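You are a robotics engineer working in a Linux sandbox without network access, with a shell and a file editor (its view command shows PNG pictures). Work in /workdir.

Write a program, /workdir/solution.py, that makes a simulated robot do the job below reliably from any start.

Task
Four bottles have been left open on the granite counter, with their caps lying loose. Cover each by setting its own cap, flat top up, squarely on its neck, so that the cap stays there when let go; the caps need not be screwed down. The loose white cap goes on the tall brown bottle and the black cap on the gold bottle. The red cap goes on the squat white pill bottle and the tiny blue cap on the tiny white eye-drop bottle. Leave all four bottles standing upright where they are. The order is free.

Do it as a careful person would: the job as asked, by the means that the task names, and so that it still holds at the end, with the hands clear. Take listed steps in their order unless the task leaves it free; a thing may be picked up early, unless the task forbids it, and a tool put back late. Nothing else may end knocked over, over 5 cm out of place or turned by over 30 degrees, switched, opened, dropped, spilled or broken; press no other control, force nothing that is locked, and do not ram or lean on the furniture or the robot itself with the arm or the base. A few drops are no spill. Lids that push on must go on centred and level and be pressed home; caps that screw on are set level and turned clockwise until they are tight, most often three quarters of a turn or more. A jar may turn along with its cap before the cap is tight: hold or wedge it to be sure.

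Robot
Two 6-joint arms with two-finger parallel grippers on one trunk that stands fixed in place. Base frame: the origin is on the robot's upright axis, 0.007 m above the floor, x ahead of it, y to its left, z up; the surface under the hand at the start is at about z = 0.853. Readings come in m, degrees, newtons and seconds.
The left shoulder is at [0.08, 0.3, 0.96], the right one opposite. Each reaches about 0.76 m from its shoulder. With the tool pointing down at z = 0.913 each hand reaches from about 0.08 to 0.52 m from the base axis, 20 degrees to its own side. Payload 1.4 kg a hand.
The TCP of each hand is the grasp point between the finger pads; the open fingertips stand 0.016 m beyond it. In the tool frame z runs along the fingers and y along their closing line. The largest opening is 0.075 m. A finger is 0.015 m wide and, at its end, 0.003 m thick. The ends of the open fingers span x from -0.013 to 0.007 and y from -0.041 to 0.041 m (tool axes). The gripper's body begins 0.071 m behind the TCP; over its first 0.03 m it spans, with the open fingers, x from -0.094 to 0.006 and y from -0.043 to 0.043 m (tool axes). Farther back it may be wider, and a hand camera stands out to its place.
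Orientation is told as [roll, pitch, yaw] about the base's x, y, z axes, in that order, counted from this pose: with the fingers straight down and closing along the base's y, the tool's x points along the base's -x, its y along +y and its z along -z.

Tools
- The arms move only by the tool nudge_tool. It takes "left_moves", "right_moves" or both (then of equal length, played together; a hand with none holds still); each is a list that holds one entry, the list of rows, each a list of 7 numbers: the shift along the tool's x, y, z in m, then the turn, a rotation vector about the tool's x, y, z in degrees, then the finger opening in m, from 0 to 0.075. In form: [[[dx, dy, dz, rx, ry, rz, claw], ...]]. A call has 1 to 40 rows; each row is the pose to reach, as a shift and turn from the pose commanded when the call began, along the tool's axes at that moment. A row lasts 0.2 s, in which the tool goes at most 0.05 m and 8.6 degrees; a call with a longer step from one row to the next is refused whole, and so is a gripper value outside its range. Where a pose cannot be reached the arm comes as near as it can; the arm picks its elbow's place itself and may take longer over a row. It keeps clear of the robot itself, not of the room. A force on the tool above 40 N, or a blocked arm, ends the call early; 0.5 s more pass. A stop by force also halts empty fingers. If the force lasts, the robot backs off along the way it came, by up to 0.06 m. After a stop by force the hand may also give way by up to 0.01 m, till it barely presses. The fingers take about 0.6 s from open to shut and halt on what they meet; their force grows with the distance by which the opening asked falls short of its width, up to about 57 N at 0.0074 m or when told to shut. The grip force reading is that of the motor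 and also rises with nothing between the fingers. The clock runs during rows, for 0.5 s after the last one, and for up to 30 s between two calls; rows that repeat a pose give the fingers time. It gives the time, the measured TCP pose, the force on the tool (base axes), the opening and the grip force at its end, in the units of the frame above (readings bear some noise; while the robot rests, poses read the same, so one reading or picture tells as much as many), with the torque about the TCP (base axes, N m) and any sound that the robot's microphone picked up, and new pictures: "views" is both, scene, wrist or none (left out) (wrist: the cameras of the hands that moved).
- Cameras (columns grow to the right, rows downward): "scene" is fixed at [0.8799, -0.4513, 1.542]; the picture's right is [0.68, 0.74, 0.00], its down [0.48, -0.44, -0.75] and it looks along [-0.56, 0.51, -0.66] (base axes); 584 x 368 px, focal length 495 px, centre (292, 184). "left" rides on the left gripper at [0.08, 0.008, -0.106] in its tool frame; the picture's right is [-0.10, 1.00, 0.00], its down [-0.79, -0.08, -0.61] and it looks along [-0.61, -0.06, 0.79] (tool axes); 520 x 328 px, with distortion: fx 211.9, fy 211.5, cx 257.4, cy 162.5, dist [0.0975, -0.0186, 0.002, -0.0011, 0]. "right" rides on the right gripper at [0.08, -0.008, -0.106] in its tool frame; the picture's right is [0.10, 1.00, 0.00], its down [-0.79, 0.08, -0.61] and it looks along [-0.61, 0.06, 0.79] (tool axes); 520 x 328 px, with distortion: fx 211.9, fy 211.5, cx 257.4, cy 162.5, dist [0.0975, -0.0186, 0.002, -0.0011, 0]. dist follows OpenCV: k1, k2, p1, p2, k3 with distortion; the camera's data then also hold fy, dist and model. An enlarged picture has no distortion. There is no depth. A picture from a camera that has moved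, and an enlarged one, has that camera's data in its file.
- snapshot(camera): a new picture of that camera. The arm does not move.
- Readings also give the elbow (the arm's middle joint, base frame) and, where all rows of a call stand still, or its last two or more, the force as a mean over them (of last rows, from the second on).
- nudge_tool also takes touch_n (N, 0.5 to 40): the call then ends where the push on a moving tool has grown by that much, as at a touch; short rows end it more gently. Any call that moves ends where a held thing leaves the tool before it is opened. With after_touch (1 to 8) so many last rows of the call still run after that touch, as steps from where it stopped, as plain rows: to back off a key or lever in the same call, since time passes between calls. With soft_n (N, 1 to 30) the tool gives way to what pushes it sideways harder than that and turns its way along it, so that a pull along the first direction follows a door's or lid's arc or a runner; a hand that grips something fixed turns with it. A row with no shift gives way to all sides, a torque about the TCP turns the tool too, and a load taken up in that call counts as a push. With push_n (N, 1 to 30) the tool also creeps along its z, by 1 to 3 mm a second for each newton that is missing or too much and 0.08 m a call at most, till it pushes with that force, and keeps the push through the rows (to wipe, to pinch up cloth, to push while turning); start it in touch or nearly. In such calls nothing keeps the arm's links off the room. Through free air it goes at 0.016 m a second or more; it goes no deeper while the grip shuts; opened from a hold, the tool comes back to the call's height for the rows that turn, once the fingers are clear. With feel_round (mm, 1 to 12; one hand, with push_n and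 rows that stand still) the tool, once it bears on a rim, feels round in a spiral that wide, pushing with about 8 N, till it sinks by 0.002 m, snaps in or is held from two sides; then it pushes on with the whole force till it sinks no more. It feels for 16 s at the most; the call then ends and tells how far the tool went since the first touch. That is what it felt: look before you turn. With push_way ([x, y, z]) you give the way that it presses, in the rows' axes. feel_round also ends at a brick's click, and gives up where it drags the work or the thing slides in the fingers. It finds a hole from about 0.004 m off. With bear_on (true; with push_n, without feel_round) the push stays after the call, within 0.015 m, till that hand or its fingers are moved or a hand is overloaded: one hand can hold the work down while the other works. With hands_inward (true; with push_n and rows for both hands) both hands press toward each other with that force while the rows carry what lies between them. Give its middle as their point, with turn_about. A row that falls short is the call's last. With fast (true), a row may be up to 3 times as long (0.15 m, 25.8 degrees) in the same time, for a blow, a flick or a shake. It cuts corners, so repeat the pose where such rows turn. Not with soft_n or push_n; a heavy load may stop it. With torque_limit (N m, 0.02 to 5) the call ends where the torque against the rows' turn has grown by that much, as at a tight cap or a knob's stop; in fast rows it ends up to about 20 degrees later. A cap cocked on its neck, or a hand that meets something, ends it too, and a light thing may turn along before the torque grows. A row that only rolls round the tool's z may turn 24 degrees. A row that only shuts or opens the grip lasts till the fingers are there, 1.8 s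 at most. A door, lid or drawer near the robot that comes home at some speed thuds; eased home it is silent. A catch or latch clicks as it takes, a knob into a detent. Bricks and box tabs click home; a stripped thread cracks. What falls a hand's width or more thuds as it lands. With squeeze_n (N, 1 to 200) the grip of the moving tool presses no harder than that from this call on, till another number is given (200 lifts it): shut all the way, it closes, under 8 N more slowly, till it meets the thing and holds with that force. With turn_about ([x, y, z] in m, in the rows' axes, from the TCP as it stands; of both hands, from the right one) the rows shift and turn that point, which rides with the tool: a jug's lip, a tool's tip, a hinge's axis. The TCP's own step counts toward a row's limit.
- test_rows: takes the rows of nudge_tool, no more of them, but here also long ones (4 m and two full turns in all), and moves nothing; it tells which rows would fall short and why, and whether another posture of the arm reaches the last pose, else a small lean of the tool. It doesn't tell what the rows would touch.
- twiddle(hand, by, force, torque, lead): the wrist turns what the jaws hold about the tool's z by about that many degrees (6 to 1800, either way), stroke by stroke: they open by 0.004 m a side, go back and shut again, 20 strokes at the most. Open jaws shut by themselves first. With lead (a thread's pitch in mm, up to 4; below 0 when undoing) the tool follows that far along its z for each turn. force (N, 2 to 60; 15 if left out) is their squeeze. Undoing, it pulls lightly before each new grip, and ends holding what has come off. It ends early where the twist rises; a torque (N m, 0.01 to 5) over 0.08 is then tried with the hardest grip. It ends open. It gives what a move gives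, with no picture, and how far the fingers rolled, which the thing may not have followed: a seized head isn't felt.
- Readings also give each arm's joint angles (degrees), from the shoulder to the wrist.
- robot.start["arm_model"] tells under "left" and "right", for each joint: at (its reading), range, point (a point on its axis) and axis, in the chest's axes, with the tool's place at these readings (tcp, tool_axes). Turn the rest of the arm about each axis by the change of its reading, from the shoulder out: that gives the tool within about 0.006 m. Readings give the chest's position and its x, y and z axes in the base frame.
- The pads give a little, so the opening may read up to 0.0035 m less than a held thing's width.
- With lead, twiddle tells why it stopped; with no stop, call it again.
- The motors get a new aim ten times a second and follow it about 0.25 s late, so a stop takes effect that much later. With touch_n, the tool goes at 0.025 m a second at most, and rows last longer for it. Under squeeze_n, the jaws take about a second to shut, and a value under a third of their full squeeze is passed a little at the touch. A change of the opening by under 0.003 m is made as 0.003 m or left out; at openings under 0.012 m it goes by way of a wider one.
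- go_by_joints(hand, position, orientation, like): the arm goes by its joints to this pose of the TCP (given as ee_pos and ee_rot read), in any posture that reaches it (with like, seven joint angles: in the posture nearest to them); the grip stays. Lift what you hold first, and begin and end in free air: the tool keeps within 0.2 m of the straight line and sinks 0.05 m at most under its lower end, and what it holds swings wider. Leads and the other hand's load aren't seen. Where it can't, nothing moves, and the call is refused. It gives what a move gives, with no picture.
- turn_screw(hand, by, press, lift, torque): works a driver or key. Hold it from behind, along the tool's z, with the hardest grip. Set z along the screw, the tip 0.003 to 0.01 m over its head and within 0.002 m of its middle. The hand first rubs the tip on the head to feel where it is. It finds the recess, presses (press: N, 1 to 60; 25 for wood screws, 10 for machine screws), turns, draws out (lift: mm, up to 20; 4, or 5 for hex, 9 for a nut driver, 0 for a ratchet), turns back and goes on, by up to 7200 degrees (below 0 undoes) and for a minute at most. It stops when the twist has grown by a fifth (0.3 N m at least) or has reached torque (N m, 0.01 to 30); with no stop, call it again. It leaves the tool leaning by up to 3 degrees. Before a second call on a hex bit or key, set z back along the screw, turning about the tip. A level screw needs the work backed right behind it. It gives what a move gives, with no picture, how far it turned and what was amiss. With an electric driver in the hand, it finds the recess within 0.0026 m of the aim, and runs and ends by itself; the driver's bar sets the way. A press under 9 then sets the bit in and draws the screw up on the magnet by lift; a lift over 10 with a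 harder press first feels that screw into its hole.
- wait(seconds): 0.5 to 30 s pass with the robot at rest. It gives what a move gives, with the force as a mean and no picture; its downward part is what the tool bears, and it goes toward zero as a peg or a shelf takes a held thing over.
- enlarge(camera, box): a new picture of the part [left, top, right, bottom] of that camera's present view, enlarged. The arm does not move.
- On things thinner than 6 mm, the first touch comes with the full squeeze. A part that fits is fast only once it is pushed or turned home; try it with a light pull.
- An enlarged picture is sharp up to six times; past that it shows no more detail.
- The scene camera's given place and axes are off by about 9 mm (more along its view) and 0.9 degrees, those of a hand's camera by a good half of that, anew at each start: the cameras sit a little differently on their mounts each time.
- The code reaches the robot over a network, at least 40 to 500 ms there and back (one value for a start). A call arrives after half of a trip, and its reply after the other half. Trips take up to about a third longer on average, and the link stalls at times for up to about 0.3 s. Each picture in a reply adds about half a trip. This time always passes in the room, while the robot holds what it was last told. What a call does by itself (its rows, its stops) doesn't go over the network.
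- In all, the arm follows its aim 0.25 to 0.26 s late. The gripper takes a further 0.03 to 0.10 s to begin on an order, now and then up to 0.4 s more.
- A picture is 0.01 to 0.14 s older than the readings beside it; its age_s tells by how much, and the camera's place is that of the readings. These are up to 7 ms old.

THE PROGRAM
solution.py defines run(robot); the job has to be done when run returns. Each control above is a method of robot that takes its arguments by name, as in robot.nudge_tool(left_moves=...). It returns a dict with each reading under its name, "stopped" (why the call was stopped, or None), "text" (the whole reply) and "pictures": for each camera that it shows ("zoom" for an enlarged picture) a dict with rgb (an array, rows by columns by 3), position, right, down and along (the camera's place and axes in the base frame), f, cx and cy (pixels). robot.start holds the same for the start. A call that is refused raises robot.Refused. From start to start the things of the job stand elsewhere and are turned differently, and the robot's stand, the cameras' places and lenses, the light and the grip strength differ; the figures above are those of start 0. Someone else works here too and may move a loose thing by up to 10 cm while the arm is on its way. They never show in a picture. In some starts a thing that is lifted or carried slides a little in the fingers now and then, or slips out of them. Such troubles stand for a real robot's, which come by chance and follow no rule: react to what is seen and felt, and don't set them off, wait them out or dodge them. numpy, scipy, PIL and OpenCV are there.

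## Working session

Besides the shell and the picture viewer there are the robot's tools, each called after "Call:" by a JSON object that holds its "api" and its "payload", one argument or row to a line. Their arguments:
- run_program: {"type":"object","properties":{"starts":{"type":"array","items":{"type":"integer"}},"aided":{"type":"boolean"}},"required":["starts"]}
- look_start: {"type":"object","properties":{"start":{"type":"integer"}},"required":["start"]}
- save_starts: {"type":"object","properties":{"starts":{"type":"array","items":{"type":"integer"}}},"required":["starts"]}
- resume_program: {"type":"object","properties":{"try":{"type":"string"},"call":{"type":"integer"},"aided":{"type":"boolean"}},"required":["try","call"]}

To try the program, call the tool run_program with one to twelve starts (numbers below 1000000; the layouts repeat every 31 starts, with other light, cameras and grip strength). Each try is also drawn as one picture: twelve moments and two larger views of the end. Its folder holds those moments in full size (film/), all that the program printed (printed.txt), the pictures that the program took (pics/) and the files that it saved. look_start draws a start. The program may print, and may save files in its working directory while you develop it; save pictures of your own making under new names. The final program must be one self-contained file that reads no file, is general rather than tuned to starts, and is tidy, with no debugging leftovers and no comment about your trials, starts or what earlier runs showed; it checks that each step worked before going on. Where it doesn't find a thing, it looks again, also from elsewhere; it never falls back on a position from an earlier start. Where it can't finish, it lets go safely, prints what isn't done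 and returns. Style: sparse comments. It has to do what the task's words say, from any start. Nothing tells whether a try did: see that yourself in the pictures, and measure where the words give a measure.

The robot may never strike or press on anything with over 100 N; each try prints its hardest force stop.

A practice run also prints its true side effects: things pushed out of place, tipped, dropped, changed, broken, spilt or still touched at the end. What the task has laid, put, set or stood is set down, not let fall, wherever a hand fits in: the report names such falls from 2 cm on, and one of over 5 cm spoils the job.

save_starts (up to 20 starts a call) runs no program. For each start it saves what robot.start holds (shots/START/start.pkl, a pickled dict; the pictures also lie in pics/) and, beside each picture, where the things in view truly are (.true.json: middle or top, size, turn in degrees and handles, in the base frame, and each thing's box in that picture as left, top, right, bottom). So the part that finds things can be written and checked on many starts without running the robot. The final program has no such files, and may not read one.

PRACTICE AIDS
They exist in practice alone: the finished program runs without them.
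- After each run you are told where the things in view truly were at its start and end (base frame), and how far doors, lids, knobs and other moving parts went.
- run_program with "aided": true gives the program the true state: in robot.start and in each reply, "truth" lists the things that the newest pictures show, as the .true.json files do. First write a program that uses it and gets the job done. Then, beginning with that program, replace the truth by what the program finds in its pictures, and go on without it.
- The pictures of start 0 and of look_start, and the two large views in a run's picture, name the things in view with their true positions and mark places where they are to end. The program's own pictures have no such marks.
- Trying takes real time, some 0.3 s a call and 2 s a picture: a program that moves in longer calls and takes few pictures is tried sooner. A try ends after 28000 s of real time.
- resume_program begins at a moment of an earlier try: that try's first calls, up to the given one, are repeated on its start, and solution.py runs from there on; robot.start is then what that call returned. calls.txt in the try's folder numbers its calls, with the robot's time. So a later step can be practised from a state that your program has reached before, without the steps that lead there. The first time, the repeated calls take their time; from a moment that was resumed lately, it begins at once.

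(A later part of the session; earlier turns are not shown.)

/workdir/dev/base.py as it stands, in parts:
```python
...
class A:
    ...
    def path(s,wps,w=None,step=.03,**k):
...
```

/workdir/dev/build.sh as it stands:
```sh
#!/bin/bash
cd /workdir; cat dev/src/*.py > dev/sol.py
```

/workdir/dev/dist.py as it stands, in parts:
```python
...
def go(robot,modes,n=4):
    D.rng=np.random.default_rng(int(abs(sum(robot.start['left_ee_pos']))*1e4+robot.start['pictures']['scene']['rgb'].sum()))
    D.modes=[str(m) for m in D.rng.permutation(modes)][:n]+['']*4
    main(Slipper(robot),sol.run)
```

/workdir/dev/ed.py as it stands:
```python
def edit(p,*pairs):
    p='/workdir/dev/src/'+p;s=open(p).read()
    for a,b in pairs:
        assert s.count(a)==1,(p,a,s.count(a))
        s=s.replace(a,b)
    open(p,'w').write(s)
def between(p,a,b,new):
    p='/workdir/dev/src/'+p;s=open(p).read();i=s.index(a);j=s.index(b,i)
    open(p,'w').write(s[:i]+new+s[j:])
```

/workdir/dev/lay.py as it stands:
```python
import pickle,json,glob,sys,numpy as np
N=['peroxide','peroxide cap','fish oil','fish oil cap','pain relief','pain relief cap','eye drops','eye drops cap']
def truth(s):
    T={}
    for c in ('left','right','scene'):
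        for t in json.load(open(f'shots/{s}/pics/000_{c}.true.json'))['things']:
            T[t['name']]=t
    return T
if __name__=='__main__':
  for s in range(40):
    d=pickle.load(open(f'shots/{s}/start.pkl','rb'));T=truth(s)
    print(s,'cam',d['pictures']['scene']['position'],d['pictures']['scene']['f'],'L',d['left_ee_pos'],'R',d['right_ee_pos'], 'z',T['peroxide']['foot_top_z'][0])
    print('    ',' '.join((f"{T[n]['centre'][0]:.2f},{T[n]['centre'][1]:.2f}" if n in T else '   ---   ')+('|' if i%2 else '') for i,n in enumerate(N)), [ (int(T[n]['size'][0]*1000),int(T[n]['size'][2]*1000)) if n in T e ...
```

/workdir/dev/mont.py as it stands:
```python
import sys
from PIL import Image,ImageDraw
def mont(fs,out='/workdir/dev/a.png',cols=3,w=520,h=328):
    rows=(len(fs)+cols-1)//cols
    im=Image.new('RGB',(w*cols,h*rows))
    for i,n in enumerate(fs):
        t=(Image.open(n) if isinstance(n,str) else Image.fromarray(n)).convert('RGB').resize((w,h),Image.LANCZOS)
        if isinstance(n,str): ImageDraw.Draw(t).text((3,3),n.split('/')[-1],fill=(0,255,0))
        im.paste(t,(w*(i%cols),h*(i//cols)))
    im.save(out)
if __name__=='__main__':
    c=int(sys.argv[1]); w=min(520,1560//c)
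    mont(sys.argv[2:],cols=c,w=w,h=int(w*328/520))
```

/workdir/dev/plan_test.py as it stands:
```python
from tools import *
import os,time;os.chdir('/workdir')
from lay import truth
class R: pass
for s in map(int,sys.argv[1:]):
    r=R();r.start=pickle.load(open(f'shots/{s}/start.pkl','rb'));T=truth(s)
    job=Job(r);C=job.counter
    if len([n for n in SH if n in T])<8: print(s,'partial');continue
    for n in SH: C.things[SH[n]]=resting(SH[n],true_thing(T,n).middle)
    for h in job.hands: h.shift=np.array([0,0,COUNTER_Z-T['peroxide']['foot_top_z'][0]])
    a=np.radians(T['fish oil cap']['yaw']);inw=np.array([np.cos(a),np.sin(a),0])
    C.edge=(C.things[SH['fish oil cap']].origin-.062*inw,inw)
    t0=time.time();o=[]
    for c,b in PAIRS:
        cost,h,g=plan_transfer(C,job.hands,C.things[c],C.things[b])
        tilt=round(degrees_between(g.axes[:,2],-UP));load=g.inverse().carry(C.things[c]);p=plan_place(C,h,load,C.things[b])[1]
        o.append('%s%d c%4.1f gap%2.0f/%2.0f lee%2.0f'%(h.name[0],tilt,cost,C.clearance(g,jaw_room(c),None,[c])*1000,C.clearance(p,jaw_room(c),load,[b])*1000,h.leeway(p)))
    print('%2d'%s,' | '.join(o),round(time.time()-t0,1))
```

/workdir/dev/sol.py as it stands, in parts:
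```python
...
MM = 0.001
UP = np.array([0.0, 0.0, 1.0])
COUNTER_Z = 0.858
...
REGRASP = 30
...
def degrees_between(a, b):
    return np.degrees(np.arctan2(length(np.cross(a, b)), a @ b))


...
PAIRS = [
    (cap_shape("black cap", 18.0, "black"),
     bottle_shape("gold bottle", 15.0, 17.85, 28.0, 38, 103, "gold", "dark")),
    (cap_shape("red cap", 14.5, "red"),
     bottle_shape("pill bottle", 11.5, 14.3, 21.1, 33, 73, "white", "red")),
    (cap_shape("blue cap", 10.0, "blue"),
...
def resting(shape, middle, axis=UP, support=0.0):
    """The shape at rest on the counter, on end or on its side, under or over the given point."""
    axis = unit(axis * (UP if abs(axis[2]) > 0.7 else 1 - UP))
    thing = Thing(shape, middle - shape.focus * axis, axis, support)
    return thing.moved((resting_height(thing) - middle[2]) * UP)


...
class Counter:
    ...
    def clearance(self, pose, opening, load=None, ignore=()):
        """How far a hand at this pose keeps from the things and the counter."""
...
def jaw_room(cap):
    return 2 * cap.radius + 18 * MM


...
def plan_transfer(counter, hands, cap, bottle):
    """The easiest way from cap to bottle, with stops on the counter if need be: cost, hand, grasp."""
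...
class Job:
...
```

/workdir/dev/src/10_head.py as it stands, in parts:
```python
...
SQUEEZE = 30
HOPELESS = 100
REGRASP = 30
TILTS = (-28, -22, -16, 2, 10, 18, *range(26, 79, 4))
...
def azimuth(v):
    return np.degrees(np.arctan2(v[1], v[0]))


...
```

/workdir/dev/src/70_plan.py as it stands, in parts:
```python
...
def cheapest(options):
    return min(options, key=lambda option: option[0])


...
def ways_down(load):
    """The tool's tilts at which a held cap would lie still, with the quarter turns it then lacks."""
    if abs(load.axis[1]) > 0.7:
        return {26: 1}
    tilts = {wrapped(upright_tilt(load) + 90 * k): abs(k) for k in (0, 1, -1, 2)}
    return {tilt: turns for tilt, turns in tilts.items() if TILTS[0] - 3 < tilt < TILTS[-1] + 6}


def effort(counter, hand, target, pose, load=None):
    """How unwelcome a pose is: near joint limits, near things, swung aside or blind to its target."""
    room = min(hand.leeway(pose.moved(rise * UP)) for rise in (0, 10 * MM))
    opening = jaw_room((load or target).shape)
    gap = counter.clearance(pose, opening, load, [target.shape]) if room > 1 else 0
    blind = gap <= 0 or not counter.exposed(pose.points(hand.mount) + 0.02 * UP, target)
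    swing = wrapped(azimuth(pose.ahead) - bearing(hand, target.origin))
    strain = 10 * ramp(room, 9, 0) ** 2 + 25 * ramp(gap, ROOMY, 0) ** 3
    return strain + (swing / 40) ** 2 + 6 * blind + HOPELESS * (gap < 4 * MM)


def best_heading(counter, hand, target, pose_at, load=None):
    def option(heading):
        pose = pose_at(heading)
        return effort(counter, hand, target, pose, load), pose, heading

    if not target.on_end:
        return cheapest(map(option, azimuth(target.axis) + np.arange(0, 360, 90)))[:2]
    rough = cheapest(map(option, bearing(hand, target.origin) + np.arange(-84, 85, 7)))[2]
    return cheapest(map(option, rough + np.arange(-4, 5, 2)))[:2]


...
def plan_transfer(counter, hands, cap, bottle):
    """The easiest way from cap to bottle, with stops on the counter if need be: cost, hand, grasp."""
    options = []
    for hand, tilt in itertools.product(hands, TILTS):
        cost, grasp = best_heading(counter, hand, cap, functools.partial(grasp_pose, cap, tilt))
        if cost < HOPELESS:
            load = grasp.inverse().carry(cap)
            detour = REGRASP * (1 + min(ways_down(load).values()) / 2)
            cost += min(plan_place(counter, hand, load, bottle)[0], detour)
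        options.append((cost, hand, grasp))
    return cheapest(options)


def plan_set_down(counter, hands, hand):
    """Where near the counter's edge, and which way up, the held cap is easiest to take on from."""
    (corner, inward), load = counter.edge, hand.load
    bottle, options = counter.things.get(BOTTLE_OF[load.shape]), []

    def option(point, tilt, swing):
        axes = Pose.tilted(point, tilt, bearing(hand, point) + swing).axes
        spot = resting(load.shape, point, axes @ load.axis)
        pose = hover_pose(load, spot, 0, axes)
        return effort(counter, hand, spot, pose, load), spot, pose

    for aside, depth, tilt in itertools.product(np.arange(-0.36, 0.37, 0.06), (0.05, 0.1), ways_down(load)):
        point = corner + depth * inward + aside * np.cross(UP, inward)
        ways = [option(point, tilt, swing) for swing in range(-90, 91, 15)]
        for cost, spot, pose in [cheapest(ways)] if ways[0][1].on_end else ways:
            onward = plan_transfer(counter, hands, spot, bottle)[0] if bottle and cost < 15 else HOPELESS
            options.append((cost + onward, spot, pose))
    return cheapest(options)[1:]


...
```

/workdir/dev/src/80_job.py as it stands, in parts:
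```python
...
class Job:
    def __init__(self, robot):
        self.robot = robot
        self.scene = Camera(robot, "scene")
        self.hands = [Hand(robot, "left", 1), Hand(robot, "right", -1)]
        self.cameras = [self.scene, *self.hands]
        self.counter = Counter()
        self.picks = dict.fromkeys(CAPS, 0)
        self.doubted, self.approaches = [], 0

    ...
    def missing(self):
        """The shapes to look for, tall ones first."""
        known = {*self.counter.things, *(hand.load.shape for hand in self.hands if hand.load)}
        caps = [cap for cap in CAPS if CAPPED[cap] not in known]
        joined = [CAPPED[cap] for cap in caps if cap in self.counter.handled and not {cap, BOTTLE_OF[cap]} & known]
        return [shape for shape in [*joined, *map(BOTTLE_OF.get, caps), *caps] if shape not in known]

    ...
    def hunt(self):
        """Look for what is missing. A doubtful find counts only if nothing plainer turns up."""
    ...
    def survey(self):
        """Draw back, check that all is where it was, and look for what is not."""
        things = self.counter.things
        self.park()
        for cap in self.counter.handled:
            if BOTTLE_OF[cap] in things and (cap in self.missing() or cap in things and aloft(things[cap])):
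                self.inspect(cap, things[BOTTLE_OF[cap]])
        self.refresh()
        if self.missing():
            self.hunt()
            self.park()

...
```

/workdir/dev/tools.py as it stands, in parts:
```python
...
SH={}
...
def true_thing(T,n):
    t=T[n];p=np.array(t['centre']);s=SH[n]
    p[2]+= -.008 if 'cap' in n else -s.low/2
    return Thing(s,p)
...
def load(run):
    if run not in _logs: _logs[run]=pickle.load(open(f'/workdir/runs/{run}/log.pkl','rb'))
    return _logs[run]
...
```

```bash
cd /workdir/dev; python - <<'EOF'
from ed import *
edit('70_plan.py',('range(-90, 91, 15)','range(-120, 121, 15)'),('cost < 15 else','cost < REGRASP else'))
EOF
./build.sh; (python flip_plan.py 5 9 19 0 1 2 3 4 6 > a.txt &  python flip_plan.py 7 8 10 11 12 13 14 15 16 > b.txt; wait); cat a.txt b.txt
```

```text
5 red cap [0.63 0.23][0.17 0.98 0.  ] | pick 49 l t38 s-3 | down 0 t26 s15 z0 | pick 13 l t-28 s104 | DONE 6 12
9 red cap [0.63 0.17][-0.34  0.94  0.  ] | pick 56 l t50 s-58 | down 3 t50 s76 z0 | pick 14 l t-28 s-104 | DONE 7 15
19 white cap [ 0.39 -0.16][ 0.  0. -1.] | pick 45 l t62 s0 | down 0 t62 s0 z-1 | pick 45 l t74 s2 | down 0 t74 s0 z-1 | pick 45 l t74 s2 | down 0 t74 s0 z-1 | pick 45 l t74 s2 | down 0 t74 s0 z-1 | pick 45 l t74 s2 | down 0 t74 s0 z-1 | pick 45 l t74 s2 | down 0 t74 s0 z-1 49
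0 black cap [ 0.64 -0.25][ 0.  0. -1.] | pick 131 r t38 s0 0
1 red cap [0.66 0.1 ][0.94 0.34 0.  ] | pick 62 l t54 s39 | down 0 t54 s0 z0 | pick 45 l t30 s0 | down 0 t30 s0 z0 | pick 45 l t30 s0 | down 0 t30 s0 z0 | pick 45 l t30 s0 | down 0 t30 s0 z0 | pick 45 l t30 s0 | down 0 t30 s0 z0 | pick 45 l t30 s0 | down 0 t30 s0 z0 36
2 blue cap [0.58 0.25][-0.17  0.98  0.  ] | pick 45 l t26 s16 | down 0 t26 s0 z0 | pick 15 l t-28 s89 | DONE 10 14
3 white cap [ 0.63 -0.11][-0.94  0.34  0.  ] | pick 131 l t74 s16 0
4 black cap [0.63 0.08][-0. -1.  0.] | pick 123 l t50 s21 0
6 blue cap [0.54 0.34][0.34 0.94 0.  ] | pick 46 l t30 s-24 | down 0 t26 s15 z0 | pick 13 l t-28 s104 | DONE 6 6
7 white cap [ 0.67 -0.17][0. 1. 0.] | pick 131 r t50 s-12 0
8 black cap [ 0.59 -0.2 ][-0.77  0.64  0.  ] | pick 66 r t26 s40 | down 0 t26 s0 z0 | pick 13 r t-28 s89 | DONE 6 24
10 blue cap [0.43 0.22][ 0.  0. -1.] | pick 46 l t62 s-29 | down 1 t62 s15 z-1 | pick 45 l t70 s7 | down 1 t70 s15 z-1 | pick 45 l t70 s7 | down 1 t70 s15 z-1 | pick 45 l t70 s7 | down 1 t70 s15 z-1 | pick 45 l t70 s7 | down 1 t70 s15 z-1 | pick 45 l t70 s7 | down 1 t70 s15 z-1 86
11 white cap [ 0.39 -0.25][ 0.  0. -1.] | pick 49 l t78 s54 | down 10 t-12 s-90 z0 | pick 20 l t-16 s89 | DONE 11 12
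12 black cap [ 0.64 -0.01][-0.17 -0.98  0.  ] | pick 131 l t58 s18 0
13 red cap [0.37 0.29][ 0.  0. -1.] | pick 45 r t78 s-12 | down 7 t-12 s90 z0 | pick 18 r t-22 s-89 | DONE 8 20
14 blue cap [0.67 0.09][ 0.94 -0.34  0.  ] | pick 54 l t50 s-1 | down 11 t50 s-30 z0 | pick 22 r t-22 s-94 | DONE 12 8
15 white cap [ 0.51 -0.26][ 0.  0. -1.] | pick 45 r t62 s-2 | down 9 t-28 s89 z0 | pick 15 r t-28 s-89 | DONE 6 19
16 black cap [0.42 0.13][ 0.98 -0.17  0.  ] | pick 49 l t62 s15 | down 0 t62 s0 z0 | pick 45 l t58 s0 | down 0 t58 s0 z0 | pick 45 l t58 s0 | down 0 t58 s0 z0 | pick 45 l t58 s0 | down 0 t58 s0 z0 | pick 45 l t58 s0 | down 0 t58 s0 z0 | pick 45 l t58 s0 | down 0 t58 s0 z0 25
```

```bash
cd /workdir/dev; python - <<'EOF'
from ed import *
edit('10_head.py',('HOPELESS = 100\n','HOPELESS = 1000\n'))
edit('70_plan.py',
('REGRASP * (1 + min(ways_down(load).values()) / 2)','REGRASP * (1 + min(ways_down(load).values()))'),
('options.append((cost + onward, spot, pose))','options.append((cost + onward + REGRASP * ways_down(load)[tilt], spot, pose))'),
("        return cheapest(map(option, azimuth(target.axis) + np.arange(0, 360, 90)))[:2]\n",
"        turns = np.add.outer((0, 180), (0, 90, 75, 105, 60, 120)).ravel()\n        return cheapest(map(option, azimuth(target.axis) + turns))[:2]\n"))
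EOF
./build.sh; (python flip_plan.py 5 9 19 0 1 2 3 4 6 > a.txt &  python flip_plan.py 7 8 10 11 12 13 14 15 16 > b.txt; wait); cat a.txt b.txt
```

```text
5 red cap [0.63 0.23][0.17 0.98 0.  ] | pick 63 l t46 s12 | down 1 t27 s30 z0 | pick 13 l t-28 s105 | DONE 6 28
9 red cap [0.63 0.17][-0.34  0.94  0.  ] | pick 71 l t50 s-58 | down 3 t50 s76 z0 | pick 14 l t-28 s-104 | DONE 7 31
19 white cap [ 0.39 -0.16][ 0.  0. -1.] | pick 60 l t62 s0 | down 9 t-28 s119 z0 | pick 62 l t42 s-61 | down 10 t42 s-45 z0 | pick 34 r t-28 s-113 | DONE 6 28
0 black cap [ 0.64 -0.25][ 0.  0. -1.] | pick 1031 r t38 s0 0
1 red cap [0.66 0.1 ][0.94 0.34 0.  ] | pick 77 l t54 s39 | down 14 t54 s-30 z0 | pick 40 r t-16 s-94 | down 0 t74 s0 z1 | pick 4 l t54 s0 | DONE 4 57
2 blue cap [0.58 0.25][-0.17  0.98  0.  ] | pick 60 l t30 s1 | down 0 t26 s-15 z0 | pick 15 l t-28 s89 | DONE 10 33
3 white cap [ 0.63 -0.11][-0.94  0.34  0.  ] | pick 1031 l t74 s16 0
4 black cap [0.63 0.08][-0. -1.  0.] | pick 71 l t46 s-9 | down 0 t31 s15 z0 | pick 15 r t-28 s-118 | DONE 6 28
6 blue cap [0.54 0.34][0.34 0.94 0.  ] | pick 60 l t46 s6 | down 1 t31 s31 z0 | pick 13 l t-28 s91 | DONE 6 12
7 white cap [ 0.67 -0.17][0. 1. 0.] | pick 1031 r t50 s3 0
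8 black cap [ 0.59 -0.2 ][-0.77  0.64  0.  ] | pick 74 r t42 s10 | down 0 t30 s-16 z0 | pick 13 r t-28 s103 | DONE 6 49
10 blue cap [0.43 0.22][ 0.  0. -1.] | pick 61 l t62 s-29 | down 7 t-28 s104 z0 | pick 60 l t18 s0 | down 2 t25 s-45 z0 | pick 16 l t-28 s-119 | DONE 6 38
11 white cap [ 0.39 -0.25][ 0.  0. -1.] | pick 64 l t78 s54 | down 10 t-12 s-90 z0 | pick 20 l t-16 s89 | DONE 11 17
12 black cap [ 0.64 -0.01][-0.17 -0.98  0.  ] | pick 1031 l t54 s3 0
13 red cap [0.37 0.29][ 0.  0. -1.] | pick 60 r t78 s-12 | down 7 t-12 s90 z0 | pick 18 r t-22 s-89 | DONE 8 27
14 blue cap [0.67 0.09][ 0.94 -0.34  0.  ] | pick 69 l t50 s-1 | down 11 t50 s-30 z0 | pick 22 r t-22 s-94 | DONE 12 23
15 white cap [ 0.51 -0.26][ 0.  0. -1.] | pick 60 r t62 s-2 | down 9 t-28 s89 z0 | pick 15 r t-28 s-89 | DONE 6 28
16 black cap [0.42 0.13][ 0.98 -0.17  0.  ] | pick 64 l t62 s15 | down 0 t62 s0 z0 | pick 60 l t58 s0 | down 0 t58 s0 z0 | pick 60 l t58 s0 | down 0 t58 s0 z0 | pick 60 l t58 s0 | down 0 t58 s0 z0 | pick 60 l t58 s0 | down 0 t58 s0 z0 | pick 60 l t58 s0 | down 0 t58 s0 z0 65
```

```bash
cd /workdir/dev; python - <<'EOF'
from ed import *
edit('70_plan.py',('REGRASP * (1 + min(ways_down(load).values()))','REGRASP * (1 + min(ways_down(load).values())) - 5 * abs(load.axis[1])'))
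edit('80_job.py',('self.doubted, self.approaches = [], 0','self.doubted, self.approaches, self.vain_hunts = [], 0, 0'),
("""        if self.missing():
            self.hunt()
""","""        if self.missing() and self.vain_hunts < 4:
            self.hunt()
            self.vain_hunts = self.vain_hunts + 1 if self.missing() else 0
"""))
EOF
./build.sh; (python flip_plan.py 16 17 18 20 21 22 > a.txt &  python plan_test.py $(seq 0 30) > b.txt; wait); cat a.txt b.txt
```

```text
16 black cap [0.54 0.04][0. 1. 0.] | pick 35 l t-28 s118 | DONE 6 0
17 red cap [ 0.5  -0.03][-0.77  0.64  0.  ] | pick 55 r t54 s4 | down 0 t28 s-0 z0 | pick 13 r t-28 s102 | DONE 6 38
18 blue cap [0.58 0.2 ][ 0.  0. -1.] | pick 62 l t66 s3 | down 7 t-24 s104 z0 | pick 55 l t78 s15 | down 0 t26 s-15 z0 | pick 13 l t-28 s-104 | DONE 6 37
20 black cap [0.46 0.06][ 0.  0. -1.] | pick 60 r t78 s-23 | down 18 t-12 s90 z0 | pick 24 r t-16 s-89 | DONE 11 23
21 red cap [0.68 0.13][-0.17 -0.98  0.  ] | pick 1031 l t54 s5 0
22 blue cap [0.51 0.28][ 0.  0. -1.] | pick 83 l t70 s14 | down 7 t-20 s-104 z0 | pick 55 l t10 s-0 | down 1 t25 s30 z0 | pick 15 l t-28 s105 | DONE 6 39
 0 r46 c 5.7 gap31/37 lee16 | r38 c 0.7 gap45/43 lee11 | l30 c 0.0 gap45/45 lee15 | r42 c 2.6 gap34/45 lee28 8.3
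 1 r38 c 1.0 gap40/45 lee 9 | l54 c 3.9 gap37/45 lee 8 | l42 c 1.0 gap45/45 lee11 | r54 c 4.3 gap45/45 lee 7 6.6
 2 r42 c 1.0 gap42/45 lee12 | l34 c 1.8 gap33/45 lee20 | l34 c 0.5 gap45/37 lee10 | r58 c 4.6 gap45/45 lee10 8.7
 3 r38 c11.1 gap12/45 lee14 | l50 c 3.3 gap35/45 lee 8 | l46 c 2.3 gap45/45 lee 7 | r42 c 1.0 gap45/45 lee11 7.2
 4 l54 c 3.5 gap42/45 lee10 | l30 c 0.2 gap40/45 lee 9 | l30 c 0.2 gap37/45 lee20 | r58 c 4.6 gap45/45 lee10 7.7
 5 r46 c 2.0 gap40/45 lee 8 | l46 c 1.7 gap45/45 lee11 | l34 c 0.2 gap45/45 lee10 | r50 c 2.8 gap45/45 lee 9 7.3
 6 r46 c 2.0 gap37/45 lee10 | l26 c14.4 gap10/45 lee21 | l30 c 0.0 gap45/45 lee15 | r54 c 3.4 gap45/45 lee10 6.7
 7 r50 c 2.9 gap45/38 lee 8 | l34 c 0.8 gap34/45 lee18 | l38 c 3.1 gap31/45 lee38 | r46 c 1.7 gap45/45 lee10 8.3
 8 r38 c 0.9 gap45/45 lee 8 | r42 c 2.1 gap34/45 lee 7 | l58 c 5.7 gap45/38 lee 7 | r38 c 0.8 gap45/45 lee 9 7.7
 9 l58 c 4.7 gap44/45 lee 9 | l46 c 6.2 gap31/31 lee 7 | l30 c 0.0 gap45/45 lee18 | r62 c 5.9 gap45/45 lee10 7.0
10 r42 c 3.2 gap45/25 lee 9 | l46 c 1.7 gap43/45 lee11 | l26 c 4.6 gap21/45 lee26 | r46 c 1.7 gap45/45 lee10 8.0
11 r46 c 3.6 gap26/43 lee11 | l38 c 0.9 gap45/45 lee 8 | l34 c 0.2 gap45/45 lee 9 | r46 c 8.6 gap23/45 lee34 7.4
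12 l46 c 2.4 gap44/45 lee 7 | l30 c 0.2 gap45/45 lee 9 | l30 c 0.0 gap45/45 lee12 | r42 c 1.6 gap37/45 lee18 8.2
13 r46 c 2.0 gap45/45 lee 8 | l26 c 6.2 gap18/45 lee29 | l42 c 1.1 gap42/42 lee10 | r54 c 3.9 gap45/45 lee 8 7.9
14 r50 c 2.9 gap45/36 lee10 | r54 c 3.6 gap41/45 lee 9 | l54 c 3.4 gap45/45 lee10 | r42 c 1.0 gap45/45 lee11 7.0
15 r42 c 1.0 gap45/45 lee11 | l30 c 0.5 gap37/45 lee13 | l42 c 5.8 gap27/45 lee11 | r42 c 1.1 gap42/45 lee10 8.0
16 l34 c22.7 gap 5/45 lee19 | l42 c 5.0 gap24/45 lee19 | l30 c 0.0 gap45/45 lee26 | r30 c 1.4 gap28/45 lee13 7.5
17 r46 c 1.7 gap45/45 lee10 | r38 c 7.0 gap18/45 lee 9 | l50 c 2.7 gap45/39 lee 9 | r42 c 1.0 gap42/45 lee10 8.0
18 r58 c 5.6 gap45/45 lee 7 | l50 c 3.6 gap45/31 lee 8 | l38 c 0.5 gap45/42 lee 9 | r46 c 1.7 gap40/45 lee11 6.7
19 r54 c 7.9 gap31/39 lee 8 | l38 c 1.1 gap33/45 lee 9 | l66 c 9.0 gap45/31 lee 7 | r46 c 7.6 gap23/45 lee29 6.3
20 r46 c 2.4 gap40/45 lee 8 | l42 c 1.9 gap34/45 lee12 | l34 c 0.2 gap45/45 lee10 | r54 c 3.5 gap45/45 lee10 7.7
21 l46 c 1.7 gap45/45 lee 9 | l46 c 1.8 gap41/38 lee10 | l38 c 4.0 gap30/45 lee32 | r58 c 5.3 gap45/45 lee 8 7.3
22 r42 c 1.0 gap45/45 lee10 | l46 c 1.7 gap45/45 lee10 | l30 c 0.4 gap36/45 lee31 | r50 c 2.5 gap45/45 lee10 8.0
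23 l46 c 2.0 gap45/45 lee 8 | l30 c 0.1 gap39/45 lee15 | l34 c 0.4 gap45/45 lee 9 | r54 c 3.5 gap45/45 lee 9 8.3
24 r38 c 5.6 gap25/45 lee16 | l58 c 6.2 gap30/40 lee 8 | l30 c 1.8 gap28/45 lee23 | r50 c 2.5 gap45/45 lee11 7.3
25 l42 c 1.0 gap45/45 lee10 | l34 c 0.2 gap45/43 lee10 | l38 c 0.6 gap45/45 lee 9 | r50 c 2.8 gap45/45 lee 9 8.5
26 l46 c 1.7 gap45/45 lee10 | l30 c 0.1 gap43/45 lee 9 | l26 c 6.3 gap21/45 lee27 | r54 c 3.4 gap45/45 lee10 8.1
27 r42 c 1.0 gap45/45 lee10 | l54 c 4.2 gap45/45 lee 7 | l42 c 1.2 gap45/45 lee 9 | r46 c 1.7 gap45/45 lee10 7.0
28 l54 c 4.6 gap42/33 lee 8 | l34 c 0.4 gap42/45 lee 9 | l50 c 2.5 gap45/45 lee11 | r46 c 1.8 gap45/45 lee 9 8.4
29 r54 c17.1 gap39/11 lee 5 | l34 c 0.4 gap37/45 lee11 | l34 c 1.1 gap35/45 lee24 | r46 c 1.7 gap45/45 lee10 8.4
30 r42 c 2.8 gap31/45 lee19 | l42 c 2.4 gap33/45 lee16 | l42 c 1.6 gap45/35 lee10 | r42 c 1.0 gap45/45 lee10 8.8
```

```bash
cd /workdir/dev; cat > t3.py <<'EOF'
from tools import *
import os,time;os.chdir('/workdir')
from lay import truth
class R: pass
rng=np.random.default_rng(0)
for s,k in ((16,0),(29,0),(6,1),(3,0)):
  r=R();r.start=pickle.load(open(f'shots/{s}/start.pkl','rb'));T=truth(s);o=[]
  for it in range(12):
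    job=Job(r);C=job.counter
    sh=rng.normal(0,.012,3)*(it>0)
    for n in SH:
        C.things[SH[n]]=resting(SH[n],true_thing(T,n).middle+rng.normal(0,.0015,3)*(it>0)+sh)
        if it==0 and s==16: print(n,C.things[SH[n]].origin*1000)
    for h in job.hands: h.shift=np.array([0,0,COUNTER_Z-T['peroxide']['foot_top_z'][0]])
    a=np.radians(T['fish oil cap']['yaw']);inw=np.array([np.cos(a),np.sin(a),0])
    C.edge=(C.things[SH['fish oil cap']].origin-.062*inw,inw)
    c,b=PAIRS[k]
    cost,h,g=plan_transfer(C,job.hands,C.things[c],C.things[b])
    o.append('%s%d c%.0f g%.0f'%(h.name[0],round(degrees_between(g.axes[:,2],-UP)),cost,C.clearance(g,jaw_room(c),None,[c])*1000))
  print(s,' | '.join(o))
EOF
python t3.py; ls ../runs | tr '\n' ' '
```

```text
fish oil [464.  73. 961.]
fish oil cap [470. -15. 858.]
pain relief [571. 196. 931.]
pain relief cap [470. 145. 858.]
eye drops [475. 403. 916.]
eye drops cap [459. 305. 858.]
peroxide [ 452.  -91. 1006.]
peroxide cap [ 502. -193.  858.]
16 l34 c23 g5 | l34 c18 g8 | l34 c19 g7 | l38 c20 g6 | l34 c17 g8 | l38 c22 g5 | l34 c19 g8 | l38 c23 g6 | l66 c20 g10 | l38 c19 g7 | l74 c25 g8 | l70 c21 g10
29 r54 c17 g39 | r58 c25 g42 | r54 c20 g40 | r54 c18 g39 | r54 c20 g39 | r54 c19 g41 | r50 c15 g39 | r54 c18 g39 | r54 c16 g40 | r54 c19 g40 | r54 c18 g40 | r54 c18 g40
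6 l26 c14 g10 | l26 c16 g9 | l30 c13 g11 | l30 c15 g8 | l26 c14 g10 | l26 c14 g11 | l30 c14 g10 | l26 c15 g9 | l26 c14 g11 | l26 c14 g11 | l26 c15 g10 | l26 c14 g11
3 r38 c11 g12 | r58 c11 g16 | r50 c11 g13 | r54 c11 g16 | r38 c11 g12 | r38 c9 g14 | r38 c10 g12 | r54 c13 g13 | r38 c11 g12 | r38 c9 g14 | r54 c12 g13 | r42 c10 g13
003_start0 004_start0 005_start0 006_start36 006_start5 007_start1 007_start10 007_start14 007_start16 007_start19 007_start21 007_start27 007_start3 007_start35 007_start38 007_start6 007_start8 008_start0 008_start5 009_start5 010_start0 010_start1 010_start19 010_start3 010_start8 010_start9 011_start0 012_start9 013_start9 014_start9 015_start1 015_start11 015_start12 015_start13 015_start19 015_start2 015_start4 015_start7 016_start1 016_start13 016_start29 016_start3 016_start6 016_start7 017_start16 018_start13 018_start16 018_start29 018_start6 019_start101 019_start102 019_start103 019_start107 020_start107 021_start139 021_start141 021_start142 021_start144 021_start145 021_start146 021_start147 021_start148 021_start149 021_start150 021_start151 021_start152 022_start141 022_start152 022_start155 022_start158 022_start160 022_start185 023_start152 024_start141 024_start155 024_start160 024_start185 025_start155 025_start158 025_start161 025_start163 025_start166 026_start2001 026_start2002 026_start2003 026_start2004 026_start2005 026_start2006 026_start2007 026_start2008 026_start2009 026_start2010 
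```

```bash
cd /workdir/dev; python - <<'EOF'
from ed import *
edit('70_plan.py',('HOPELESS * (gap < 4 * MM)','HOPELESS * (gap < 2 * MM)'))
EOF
./build.sh; cat > ../solution.py <<'EOF'
import sys; sys.path.insert(0,'/workdir/dev')
from dist import *
def run(robot): go(robot,['slip_carry','slip_carry'],2)
EOF
```

```text
(no output)
```

Call:
{"api": "run_program", "payload": {
  "starts": [161,163,166,158]
}}

```text
start 161: the program ran to its end; ended at 1024 s after 1065 calls; force stops 0; side effects: none; picture: runs/027_start161/film.png
truly, at the start (base frame, m): eye drops cap middle [0.493, 0.296, 0.871], turned 5.0 degrees; eye drops middle [0.544, 0.414, 0.892], turned -92.0 degrees; pain relief cap middle [0.508, 0.137, 0.871], turned 5.0 degrees; pain relief middle [0.478, 0.193, 0.9], turned -142.0 degrees; fish oil cap middle [0.513, -0.024, 0.871], turned 5.0 degrees; fish oil middle [0.512, 0.069, 0.915], turned 67.0 degrees; peroxide cap middle [0.55, -0.201, 0.871], turned 5.0 degrees; peroxide middle [0.619, -0.091, 0.937], turned -36.0 degrees; third oak chest top drawer middle [0.746, -0.289, 0.755], slid to 0.0 (shut 0.0, open 0.42); makeup brush middle [0.781, -0.2, 0.874], turned 90.0 degrees; pill dish middle [0.798, -0.389, 0.868], turned 5.0 degrees; first oak chest top drawer middle [0.671, 0.518, 0.755], slid to 0.0 (shut 0.0, open 0.42); third oak chest third drawer middle [0.743, -0.289, 0.601], slid to 0.0 (shut 0.0, open 0.42)
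truly, at the end (base frame, m): eye drops cap middle [0.542, 0.413, 0.92], turned 115.0 degrees; eye drops middle [0.542, 0.413, 0.892], turned -92.0 degrees; pain relief cap middle [0.476, 0.193, 0.935], turned 79.0 degrees; pain relief middle [0.476, 0.193, 0.9], turned -142.0 degrees; fish oil cap middle [0.512, 0.069, 0.965], turned 148.0 degrees; fish oil middle [0.512, 0.069, 0.915], turned 67.0 degrees; peroxide cap middle [0.617, -0.092, 1.01], turned 14.0 degrees; peroxide middle [0.617, -0.092, 0.937], turned -36.0 degrees
truly, parts that move: third oak chest top drawer slides from 0 (shut) to 420 (open) mm: 0 at the start, 0 to 0 on the way, 0 at the end; first oak chest top drawer slides from 0 (shut) to 420 (open) mm: 0 at the start, 0 to 0 on the way, 0 at the end; third oak chest third drawer slides from 0 (shut) to 420 (open) mm: 0 at the start, 0 to 0 on the way, 0 at the end; second oak cupboard drawer slides from 0 (shut) to 420 (open) mm: 0 at the start, 0 to 0 on the way, 0 at the end; toothbrush button slides from 0 (shut) to 3 (open) mm: -0 at the start, -0 to -0 on the way, -0 at the end; sanitizer start button slides from 0 (shut) to 3 (open) mm: -0 at the start, -0 to -0 on the way, -0 at the end; watch band link turns from -30 (shut) to 30 (open) degrees: -0 at the start, -0 to -0 on the way, -0 at the end; watch band link turns from -30 (shut) to 30 (open) degrees: 0 at the start, 0 to 0 on the way, 0 at the end
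[slip_carry blue cap z 105]
Setback: the blue cap slipped out of the fingers.
[slip_carry black cap z 142]
Setback: the black cap slipped out of the fingers.
white cap 4; red cap 7; SETDOWN; blue cap 8; Setback: the fingers did not get down round the black cap.
Setback: the black cap is not seen where it was.
SETDOWN; SETDOWN; SETDOWN; black cap 4;

start 163: the program ran to its end; ended at 919 s after 870 calls; force stops 0; side effects: peroxide/cap on the floor; fish oil/cap on the floor; fish oil/cap was dropped, not set down; peroxide/cap was dropped, not set down; picture: runs/027_start163/film.png
truly, at the start (base frame, m): eye drops cap middle [0.498, 0.178, 0.866], turned -4.0 degrees; eye drops middle [0.669, 0.048, 0.887], turned 114.0 degrees; pain relief cap middle [0.486, 0.018, 0.866], turned -4.0 degrees; pain relief middle [0.513, 0.084, 0.894], turned 53.0 degrees; fish oil cap middle [0.464, -0.141, 0.866], turned -4.0 degrees; fish oil middle [0.584, -0.118, 0.909], turned 131.0 degrees; peroxide cap middle [0.471, -0.322, 0.866], turned -4.0 degrees; peroxide middle [0.584, -0.303, 0.932], turned -164.0 degrees; third oak chest top drawer middle [0.65, -0.441, 0.749], slid to 0.0 (shut 0.0, open 0.42); night guard middle [0.741, 0.271, 0.863], turned 16.0 degrees; first oak chest top drawer middle [0.71, 0.367, 0.749], slid to 0.0 (shut 0.0, open 0.42); calcium tablet middle [0.674, -0.535, 0.865], turned 76.0 degrees; toothbrush middle [0.725, 0.131, 0.868], turned 84.0 degrees; calcium tablet middle [0.672, -0.559, 0.865], turned -4.0 degrees; pill dish middle [0.685, -0.548, 0.863], turned -4.0 degrees; ring dish middle [0.718, -0.099, 0.868], turned -4.0 degrees
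truly, at the end (base frame, m): eye drops cap middle [0.665, 0.051, 0.914], turned -31.0 degrees; eye drops middle [0.665, 0.051, 0.887], turned 114.0 degrees; pain relief cap middle [0.511, 0.083, 0.929], turned -4.0 degrees; pain relief middle [0.511, 0.083, 0.894], turned 53.0 degrees; fish oil middle [0.584, -0.118, 0.909], turned 131.0 degrees; peroxide middle [0.584, -0.303, 0.932], turned -164.0 degrees
truly, parts that move: third oak chest top drawer slides from 0 (shut) to 420 (open) mm: 0 at the start, 0 to 0 on the way, 0 at the end; first oak chest top drawer slides from 0 (shut) to 420 (open) mm: 0 at the start, 0 to 0 on the way, 0 at the end; second oak cupboard drawer slides from 0 (shut) to 420 (open) mm: 0 at the start, 0 to 0 on the way, 0 at the end; watch band link turns from -30 (shut) to 30 (open) degrees: -0 at the start, -0 to -0 on the way, -0 at the end; watch band link turns from -30 (shut) to 30 (open) degrees: 0 at the start, 0 to 0 on the way, 0 at the end; watch band link turns from -30 (shut) to 30 (open) degrees: 0 at the start, 0 to 0 on the way, 0 at the end; watch band link turns from -30 (shut) to 30 (open) degrees: -0 at the start, -0 to -0 on the way, -0 at the end; watch band link turns from -30 (shut) to 30 (open) degrees: 0 at the start, 0 to 0 on the way, 0 at the end
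[slip_carry black cap z 145]
Setback: the black cap slipped out of the fingers.
[slip_carry white cap z 187]
Setback: the white cap slipped out of the fingers.
red cap 5; blue cap 4; Not done: the black cap is not seen on the gold bottle.
Not done: the white cap is not seen on the brown bottle.

start 166: the program ran to its end; ended at 808 s after 732 calls; force stops 0; side effects: none; picture: runs/027_start166/film.png
truly, at the start (base frame, m): eye drops cap middle [0.479, 0.193, 0.862], turned -3.0 degrees; eye drops middle [0.606, 0.228, 0.883], turned 174.0 degrees; pain relief cap middle [0.469, 0.033, 0.862], turned -3.0 degrees; pain relief middle [0.589, 0.09, 0.89], turned 38.0 degrees; fish oil cap middle [0.45, -0.126, 0.862], turned -3.0 degrees; fish oil middle [0.604, -0.105, 0.905], turned -1.0 degrees; peroxide cap middle [0.459, -0.307, 0.862], turned -3.0 degrees; peroxide middle [0.453, -0.236, 0.928], turned -107.0 degrees; first oak chest top drawer middle [0.688, 0.385, 0.745], slid to 0.0 (shut 0.0, open 0.42); toothbrush middle [0.707, 0.149, 0.864], turned 85.0 degrees; third oak chest top drawer middle [0.639, -0.424, 0.745], slid to 0.0 (shut 0.0, open 0.42); makeup brush middle [0.687, -0.341, 0.865], turned 82.0 degrees; yellow sponge middle [0.799, 0.188, 0.869]; first oak chest third drawer middle [0.684, 0.385, 0.592], slid to 0.0 (shut 0.0, open 0.42); gold ring middle [0.709, 0.019, 0.857], turned -3.0 degrees; calcium tablet middle [0.663, -0.542, 0.861], turned -3.0 degrees
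truly, at the end (base frame, m): eye drops cap middle [0.603, 0.229, 0.91], turned 18.0 degrees; eye drops middle [0.603, 0.229, 0.883], turned 174.0 degrees; pain relief cap middle [0.587, 0.091, 0.925], turned 6.0 degrees; pain relief middle [0.587, 0.091, 0.89], turned 38.0 degrees; fish oil cap middle [0.602, -0.105, 0.955], turned 5.0 degrees; fish oil middle [0.602, -0.105, 0.905], turned -1.0 degrees; peroxide cap middle [0.452, -0.235, 1.0], turned -69.0 degrees; peroxide middle [0.452, -0.235, 0.928], turned -107.0 degrees
truly, parts that move: first oak chest top drawer slides from 0 (shut) to 420 (open) mm: 0 at the start, 0 to 0 on the way, 0 at the end; third oak chest top drawer slides from 0 (shut) to 420 (open) mm: 0 at the start, 0 to 0 on the way, 0 at the end; first oak chest third drawer slides from 0 (shut) to 420 (open) mm: 0 at the start, 0 to 0 on the way, 0 at the end; second oak cupboard drawer slides from 0 (shut) to 420 (open) mm: 0 at the start, 0 to 0 on the way, 0 at the end; watch band link turns from -30 (shut) to 30 (open) degrees: -0 at the start, -0 to -0 on the way, -0 at the end; watch band link turns from -30 (shut) to 30 (open) degrees: -0 at the start, -0 to -0 on the way, -0 at the end; watch band link turns from -30 (shut) to 30 (open) degrees: 0 at the start, 0 to 0 on the way, 0 at the end; watch band link turns from -30 (shut) to 30 (open) degrees: 0 at the start, 0 to 0 on the way, 0 at the end
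[slip_carry blue cap z 103]
Setback: the blue cap slipped out of the fingers.
[slip_carry red cap z 126]
Setback: the red cap slipped out of the fingers.
black cap 7; Setback: the white cap is not seen where it was.
red cap 5; Setback: the white cap is not seen where it was.
white cap 9; SETDOWN; SETDOWN; blue cap 5;

start 158: the program ran to its end; ended at 812 s after 691 calls; force stops 0; side effects: none; picture: runs/027_start158/film.png
truly, at the start (base frame, m): eye drops cap middle [0.488, 0.259, 0.867], turned -2.0 degrees; eye drops middle [0.664, 0.201, 0.888], turned -112.0 degrees; pain relief cap middle [0.482, 0.099, 0.867], turned -2.0 degrees; pain relief middle [0.652, 0.11, 0.895], turned 1.0 degrees; fish oil cap middle [0.466, -0.061, 0.867], turned -2.0 degrees; fish oil middle [0.47, 0.005, 0.91], turned 160.0 degrees; peroxide cap middle [0.479, -0.241, 0.867], turned -2.0 degrees; peroxide middle [0.544, -0.115, 0.933], turned -116.0 degrees; third oak chest top drawer middle [0.663, -0.354, 0.75], slid to 0.0 (shut 0.0, open 0.42); makeup brush middle [0.708, -0.27, 0.87], turned 83.0 degrees; toothbrush middle [0.717, 0.22, 0.869], turned 86.0 degrees; night guard middle [0.728, 0.361, 0.864], turned 18.0 degrees; calcium tablet middle [0.689, -0.471, 0.866], turned -2.0 degrees; pill dish middle [0.701, -0.46, 0.864], turned -2.0 degrees; calcium tablet middle [0.713, -0.472, 0.866], turned 38.0 degrees; first oak chest top drawer middle [0.693, 0.456, 0.75], slid to 0.0 (shut 0.0, open 0.42)
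truly, at the end (base frame, m): eye drops cap middle [0.661, 0.202, 0.915], turned -5.0 degrees; eye drops middle [0.661, 0.202, 0.888], turned -112.0 degrees; pain relief cap middle [0.648, 0.11, 0.931], turned 23.0 degrees; pain relief middle [0.648, 0.11, 0.896], turned 2.0 degrees; fish oil cap middle [0.468, 0.003, 0.96], turned -13.0 degrees; fish oil middle [0.468, 0.003, 0.91], turned 160.0 degrees; peroxide cap middle [0.542, -0.114, 1.006], turned -15.0 degrees; peroxide middle [0.542, -0.114, 0.933], turned -116.0 degrees
truly, parts that move: third oak chest top drawer slides from 0 (shut) to 420 (open) mm: 0 at the start, 0 to 0 on the way, 0 at the end; first oak chest top drawer slides from 0 (shut) to 420 (open) mm: 0 at the start, 0 to 0 on the way, 0 at the end; third oak chest third drawer slides from 0 (shut) to 420 (open) mm: 0 at the start, 0 to 0 on the way, 0 at the end; watch band link turns from -30 (shut) to 30 (open) degrees: 0 at the start, 0 to 0 on the way, -0 at the end; blue sunday lid turns from 0 (shut) to 115 (open) degrees: -0 at the start, -0 to -0 on the way, -0 at the end; blue monday lid turns from 0 (shut) to 115 (open) degrees: -0 at the start, -0 to -0 on the way, -0 at the end; blue tuesday lid turns from 0 (shut) to 115 (open) degrees: -0 at the start, -0 to -0 on the way, -0 at the end; blue wednesday lid turns from 0 (shut) to 115 (open) degrees: -0 at the start, -0 to -0 on the way, -0 at the end
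[slip_carry white cap z 195]
Setback: the white cap slipped out of the fingers.
[slip_carry blue cap z 79]
Setback: the blue cap slipped out of the fingers.
red cap 4; black cap 5; blue cap 6; SETDOWN; SETDOWN; white cap 4;
```

```bash
cd /workdir; grep -n "PRINT\|PICK" runs/027_start166/log.txt; grep -n "white cap" runs/027_start166/log.txt | head -70
```

```text
97: 17.1 c80 PICK blue cap left [ -0.  -38.  -13.9]
128: 77.5 c103 PRINT [slip_carry blue cap z 103]
129: 81.6 c103 PRINT Setback: the blue cap slipped out of the fingers.
184: 85.7 c123 PICK red cap left [  0.  -38.  -32.8]
218:125.7 c148 PRINT [slip_carry red cap z 126]
220:130.7 c148 PRINT Setback: the red cap slipped out of the fingers.
269:135.3 c165 PICK black cap right [  0.  -46.    4.2]
406:245.8 c267 PICK white cap right [  0.  -46.   77.3]
430:266.1 c280 PRINT Setback: the white cap is not seen where it was.
458:272.4 c292 PICK red cap left [ -0.  -38.  -30.5]
598:368.8 c385 PICK white cap right [  0.  -46.   75.1]
622:385.1 c398 PRINT Setback: the white cap is not seen where it was.
647:391.5 c409 PICK white cap right [  0.  -46.   77.2]
792:531.5 c555 PICK blue cap left [  0.  -62.  -25.1]
963:622.6 c601 PICK blue cap left [ 0.  -2.  -4.9]
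1234:706.1 c646 PICK blue cap left [ -0.  28. 102.]
19: 17.1 c26   L7 scene white cap r10 d691 [-0.5 -3.4 -5.3] [-0.4  1.2] s0.37 MISS
20: 17.1 c27   L8 scene white cap r10 d1109 [ 3.3 19.2  8.6] [-0.  -0.5] s0.40 MISS
21: 17.1 c28   L9 scene white cap r10 d929 [  0.3 -13.1 -14.8] [-0.4  0.5] s0.26 MISS
22: 17.1 c29   L10 scene white cap r10 d965 [ 6.2 64.1 47.1] [-1.  -1.2] s0.51 
23: 17.1 c30   L11 scene white cap r10 d797 [22.7 11.1 30.8] [2.4 0.4] s0.31 MISS
46: 17.1 c43   L19 scene white cap r10 d693 [-2.8  5.2  2.5] [0.4 1.2] s0.32 MISS
47: 17.1 c44   L20 scene white cap r10 d931 [  1.1 -13.4 -12.3] [-1.1 -0.1] s0.30 MISS
48: 17.1 c45   L21 scene white cap r10 d1105 [ -5.  -38.2 -23.6] [ 3.8 -2.2] s0.43 MISS
49: 17.1 c46   L22 scene white cap r10 d970 [ 6.2 68.6 50.2] [-0.5 -1.1] s0.48 
55: 17.1 c50   L26 left white cap r50 d804 [  6.7 -11.7 -17.3] [3.4 0.1] s0.63 
61: 17.1 c53   L29 right white cap r45 d652 [ 7.8 14.8 19.1] [2.1 0.7] s0.36 MISS
62: 17.1 c54   L30 scene white cap r10 d795 [21.7 10.9 29.5] [2.1 0.5] s0.30 MISS
71: 17.1 c63   L35 left white cap r10 d810 [ 8.9 -3.1 -9.3] [ 2.5 -2.5] s0.59 
72: 17.1 c64   L36 scene white cap r10 d966 [-7.3 58.2 50.3] [-0.1  1.6] s0.31 MISS
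77: 17.1 c67   L39 right white cap r36 d650 [10.8 10.9 19.3] [1.7 1. ] s0.41 MISS
78: 17.1 c68   L40 left white cap r10 d739 [  1.1 -12.1   8.9] [4.3 1.1] s0.27 MISS
79: 17.1 c69   L41 left white cap r10 d744 [-5.4  1.7  3.6] [-0.8  1. ] s0.33 MISS
80: 17.1 c70   L42 left white cap r10 d619 [ 9.  -5.1  3.1] [-0.8  0.3] s0.24 MISS
81: 17.1 c71   L43 left white cap r10 d735 [ 9.7 -8.1 -2.8] [ 2.8 -1.6] s0.32 MISS
90: 17.1 c80   L48 right white cap r10 d378 [ 0.9  0.  -0.8] [-0.2  0.2] s0.83 
91: 17.1 c80 ENTER white cap [ 456.1 -298.6  858. ] [  0   0 100] s0.83 err [nan nan nan]
96: 17.1 c80 PLAN white cap 8.4 right [ -0.  -46.   77.2]
151: 85.7 c114   L74 scene white cap r25 d1087 [-5.1 -4.5 -4.6] [-0.3  0.5] s0.75 
158: 85.7 c118   L78 right white cap r25 d379 [ 0.1  0.9 -1.2] [-0.3 -0.3] s0.85 
159: 85.7 c118 ENTER white cap [ 454.9 -298.   858. ] [  0   0 100] s0.85 err [nan nan nan]
183: 85.7 c123 PLAN white cap 8.5 right [  0.  -46.   77.3]
240:135.3 c158   L123 scene white cap r25 d1087 [-0.8  2.3  1.1] [-0.6  0.4] s0.73 
243:135.3 c160   L125 right white cap r25 d378 [ 1.1  0.1 -1.3] [-0.3 -0.1] s0.82 
244:135.3 c160 ENTER white cap [ 454.8 -298.2  858. ] [  0   0 100] s0.82 err [nan nan nan]
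268:135.3 c165 PLAN white cap 8.4 right [  0.  -46.   77.3]
389:245.8 c261   L200 scene white cap r25 d1087 [ -6.4 -11.3  -9.5] [-0.3  0.6] s0.73 
400:245.8 c267   L206 right white cap r25 d376 [-0.7  0.6 -0.1] [ 0.1 -0.2] s0.82 
401:245.8 c267 ENTER white cap [ 453.9 -297.6  858. ] [  0   0 100] s0.82 err [nan nan nan]
405:245.8 c267 PLAN white cap 8.4 right [  0.  -46.   77.3]
406:245.8 c267 PICK white cap right [  0.  -46.   77.3]
430:266.1 c280 PRINT Setback: the white cap is not seen where it was.
445:272.4 c288   L224 scene white cap r25 d1087 [-1.6 -2.2 -2.1] [0.1 0. ] s0.69 
452:272.4 c292   L228 right white cap r25 d377 [-2.5 -1.4  0.5] [ 0.5 -0.1] s0.83 
453:272.4 c292 ENTER white cap [ 452. -299.  858.] [  0   0 100] s0.83 err [nan nan nan]
457:272.4 c292 PLAN white cap 8.0 right [  0.  -46.   77.1]
584:368.8 c380   L297 scene white cap r25 d1089 [-2.3 -7.1 -6.8] [0.2 0.1] s0.67 
593:368.8 c385   L302 right white cap r25 d374 [-0.4 -0.3  0.9] [ 0.2 -0.1] s0.79 
594:368.8 c385 ENTER white cap [ 452.6 -299.1  858. ] [  0   0 100] s0.79 err [nan nan nan]
597:368.8 c385 PLAN white cap 8.0 right [  0.  -46.   75.1]
598:368.8 c385 PICK white cap right [  0.  -46.   75.1]
622:385.1 c398 PRINT Setback: the white cap is not seen where it was.
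635:391.5 c405   L319 scene white cap r25 d1089 [-1.3 -3.  -3.8] [0.  0.3] s0.72 
642:391.5 c409   L323 right white cap r25 d376 [-1.1  0.2  0.6] [ 0.5 -0.5] s0.80 
643:391.5 c409 ENTER white cap [ 452.1 -298.8  858. ] [  0   0 100] s0.80 err [nan nan nan]
646:391.5 c409 PLAN white cap 8.0 right [  0.  -46.   77.2]
647:391.5 c409 PICK white cap right [  0.  -46.   77.2]
674:411.4 c425   L336 right white cap r23 d153 [ 3.8  1.1 -1.9] [-0.5 -2.3] s0.84 
677:414.9 c427   L337 right white cap r22 d152 [-0.4 -3.1  0.6] [-0.3 -1.1] s0.80 
695:432.7 c439   L345 right+left+scene white cap r7 d146 [1.6 1.1 0.4] [-2.8 -1.9] s0.68 
703:437.2 c443   L349 right+left+scene white cap r7 d148 [ 0.2 -0.7 -0.8] [-1.   0.1] s0.71 
711:449.8 c459   L353 right+left+scene white cap r7 d149 [ 0.3  0.2 -0. ] [-0.5 -0.3] s0.74 
719:461.4 c474   L357 right+left+scene white cap r7 d149 [-0.1  0.   0.1] [0.  0.1] s0.75 
727:471.8 c485   L361 right+left+scene white cap r7 d149 [-0.3 -0.2 -0.1] [-0. -0.] s0.75 
735:480.0 c496   L365 right+left+scene white cap r7 d148 [ 0.4  0.2 -0.1] [0.3 0.3] s0.78 
743:489.1 c508   L369 right+left+scene white cap r7 d149 [-0.  -0.   0.1] [0.8 0.3] s0.81 
751:498.9 c518   L373 right+left+scene white cap r7 d149 [-0.2 -0.1 -0.1] [-0.1  0.2] s0.75 
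759:514.7 c538   L377 right+left+scene white cap r7 d149 [-0.1  0.1  0.1] [1.4 0.2] s0.80 
767:518.8 c544   L381 right+left+scene white cap r7 d150 [-0.3 -0.1  0.2] [-0.4 -0.1] s0.71 
770:518.8 c544 ENTER white cap [ 449.9 -226.   996.5] [ -1   0 100] s0.71 err [nan nan nan]
778:531.5 c550   L384 right+scene white cap r6 d346 [-0.   0.  -0.1] [-0.1 -0.1] s0.82 
```

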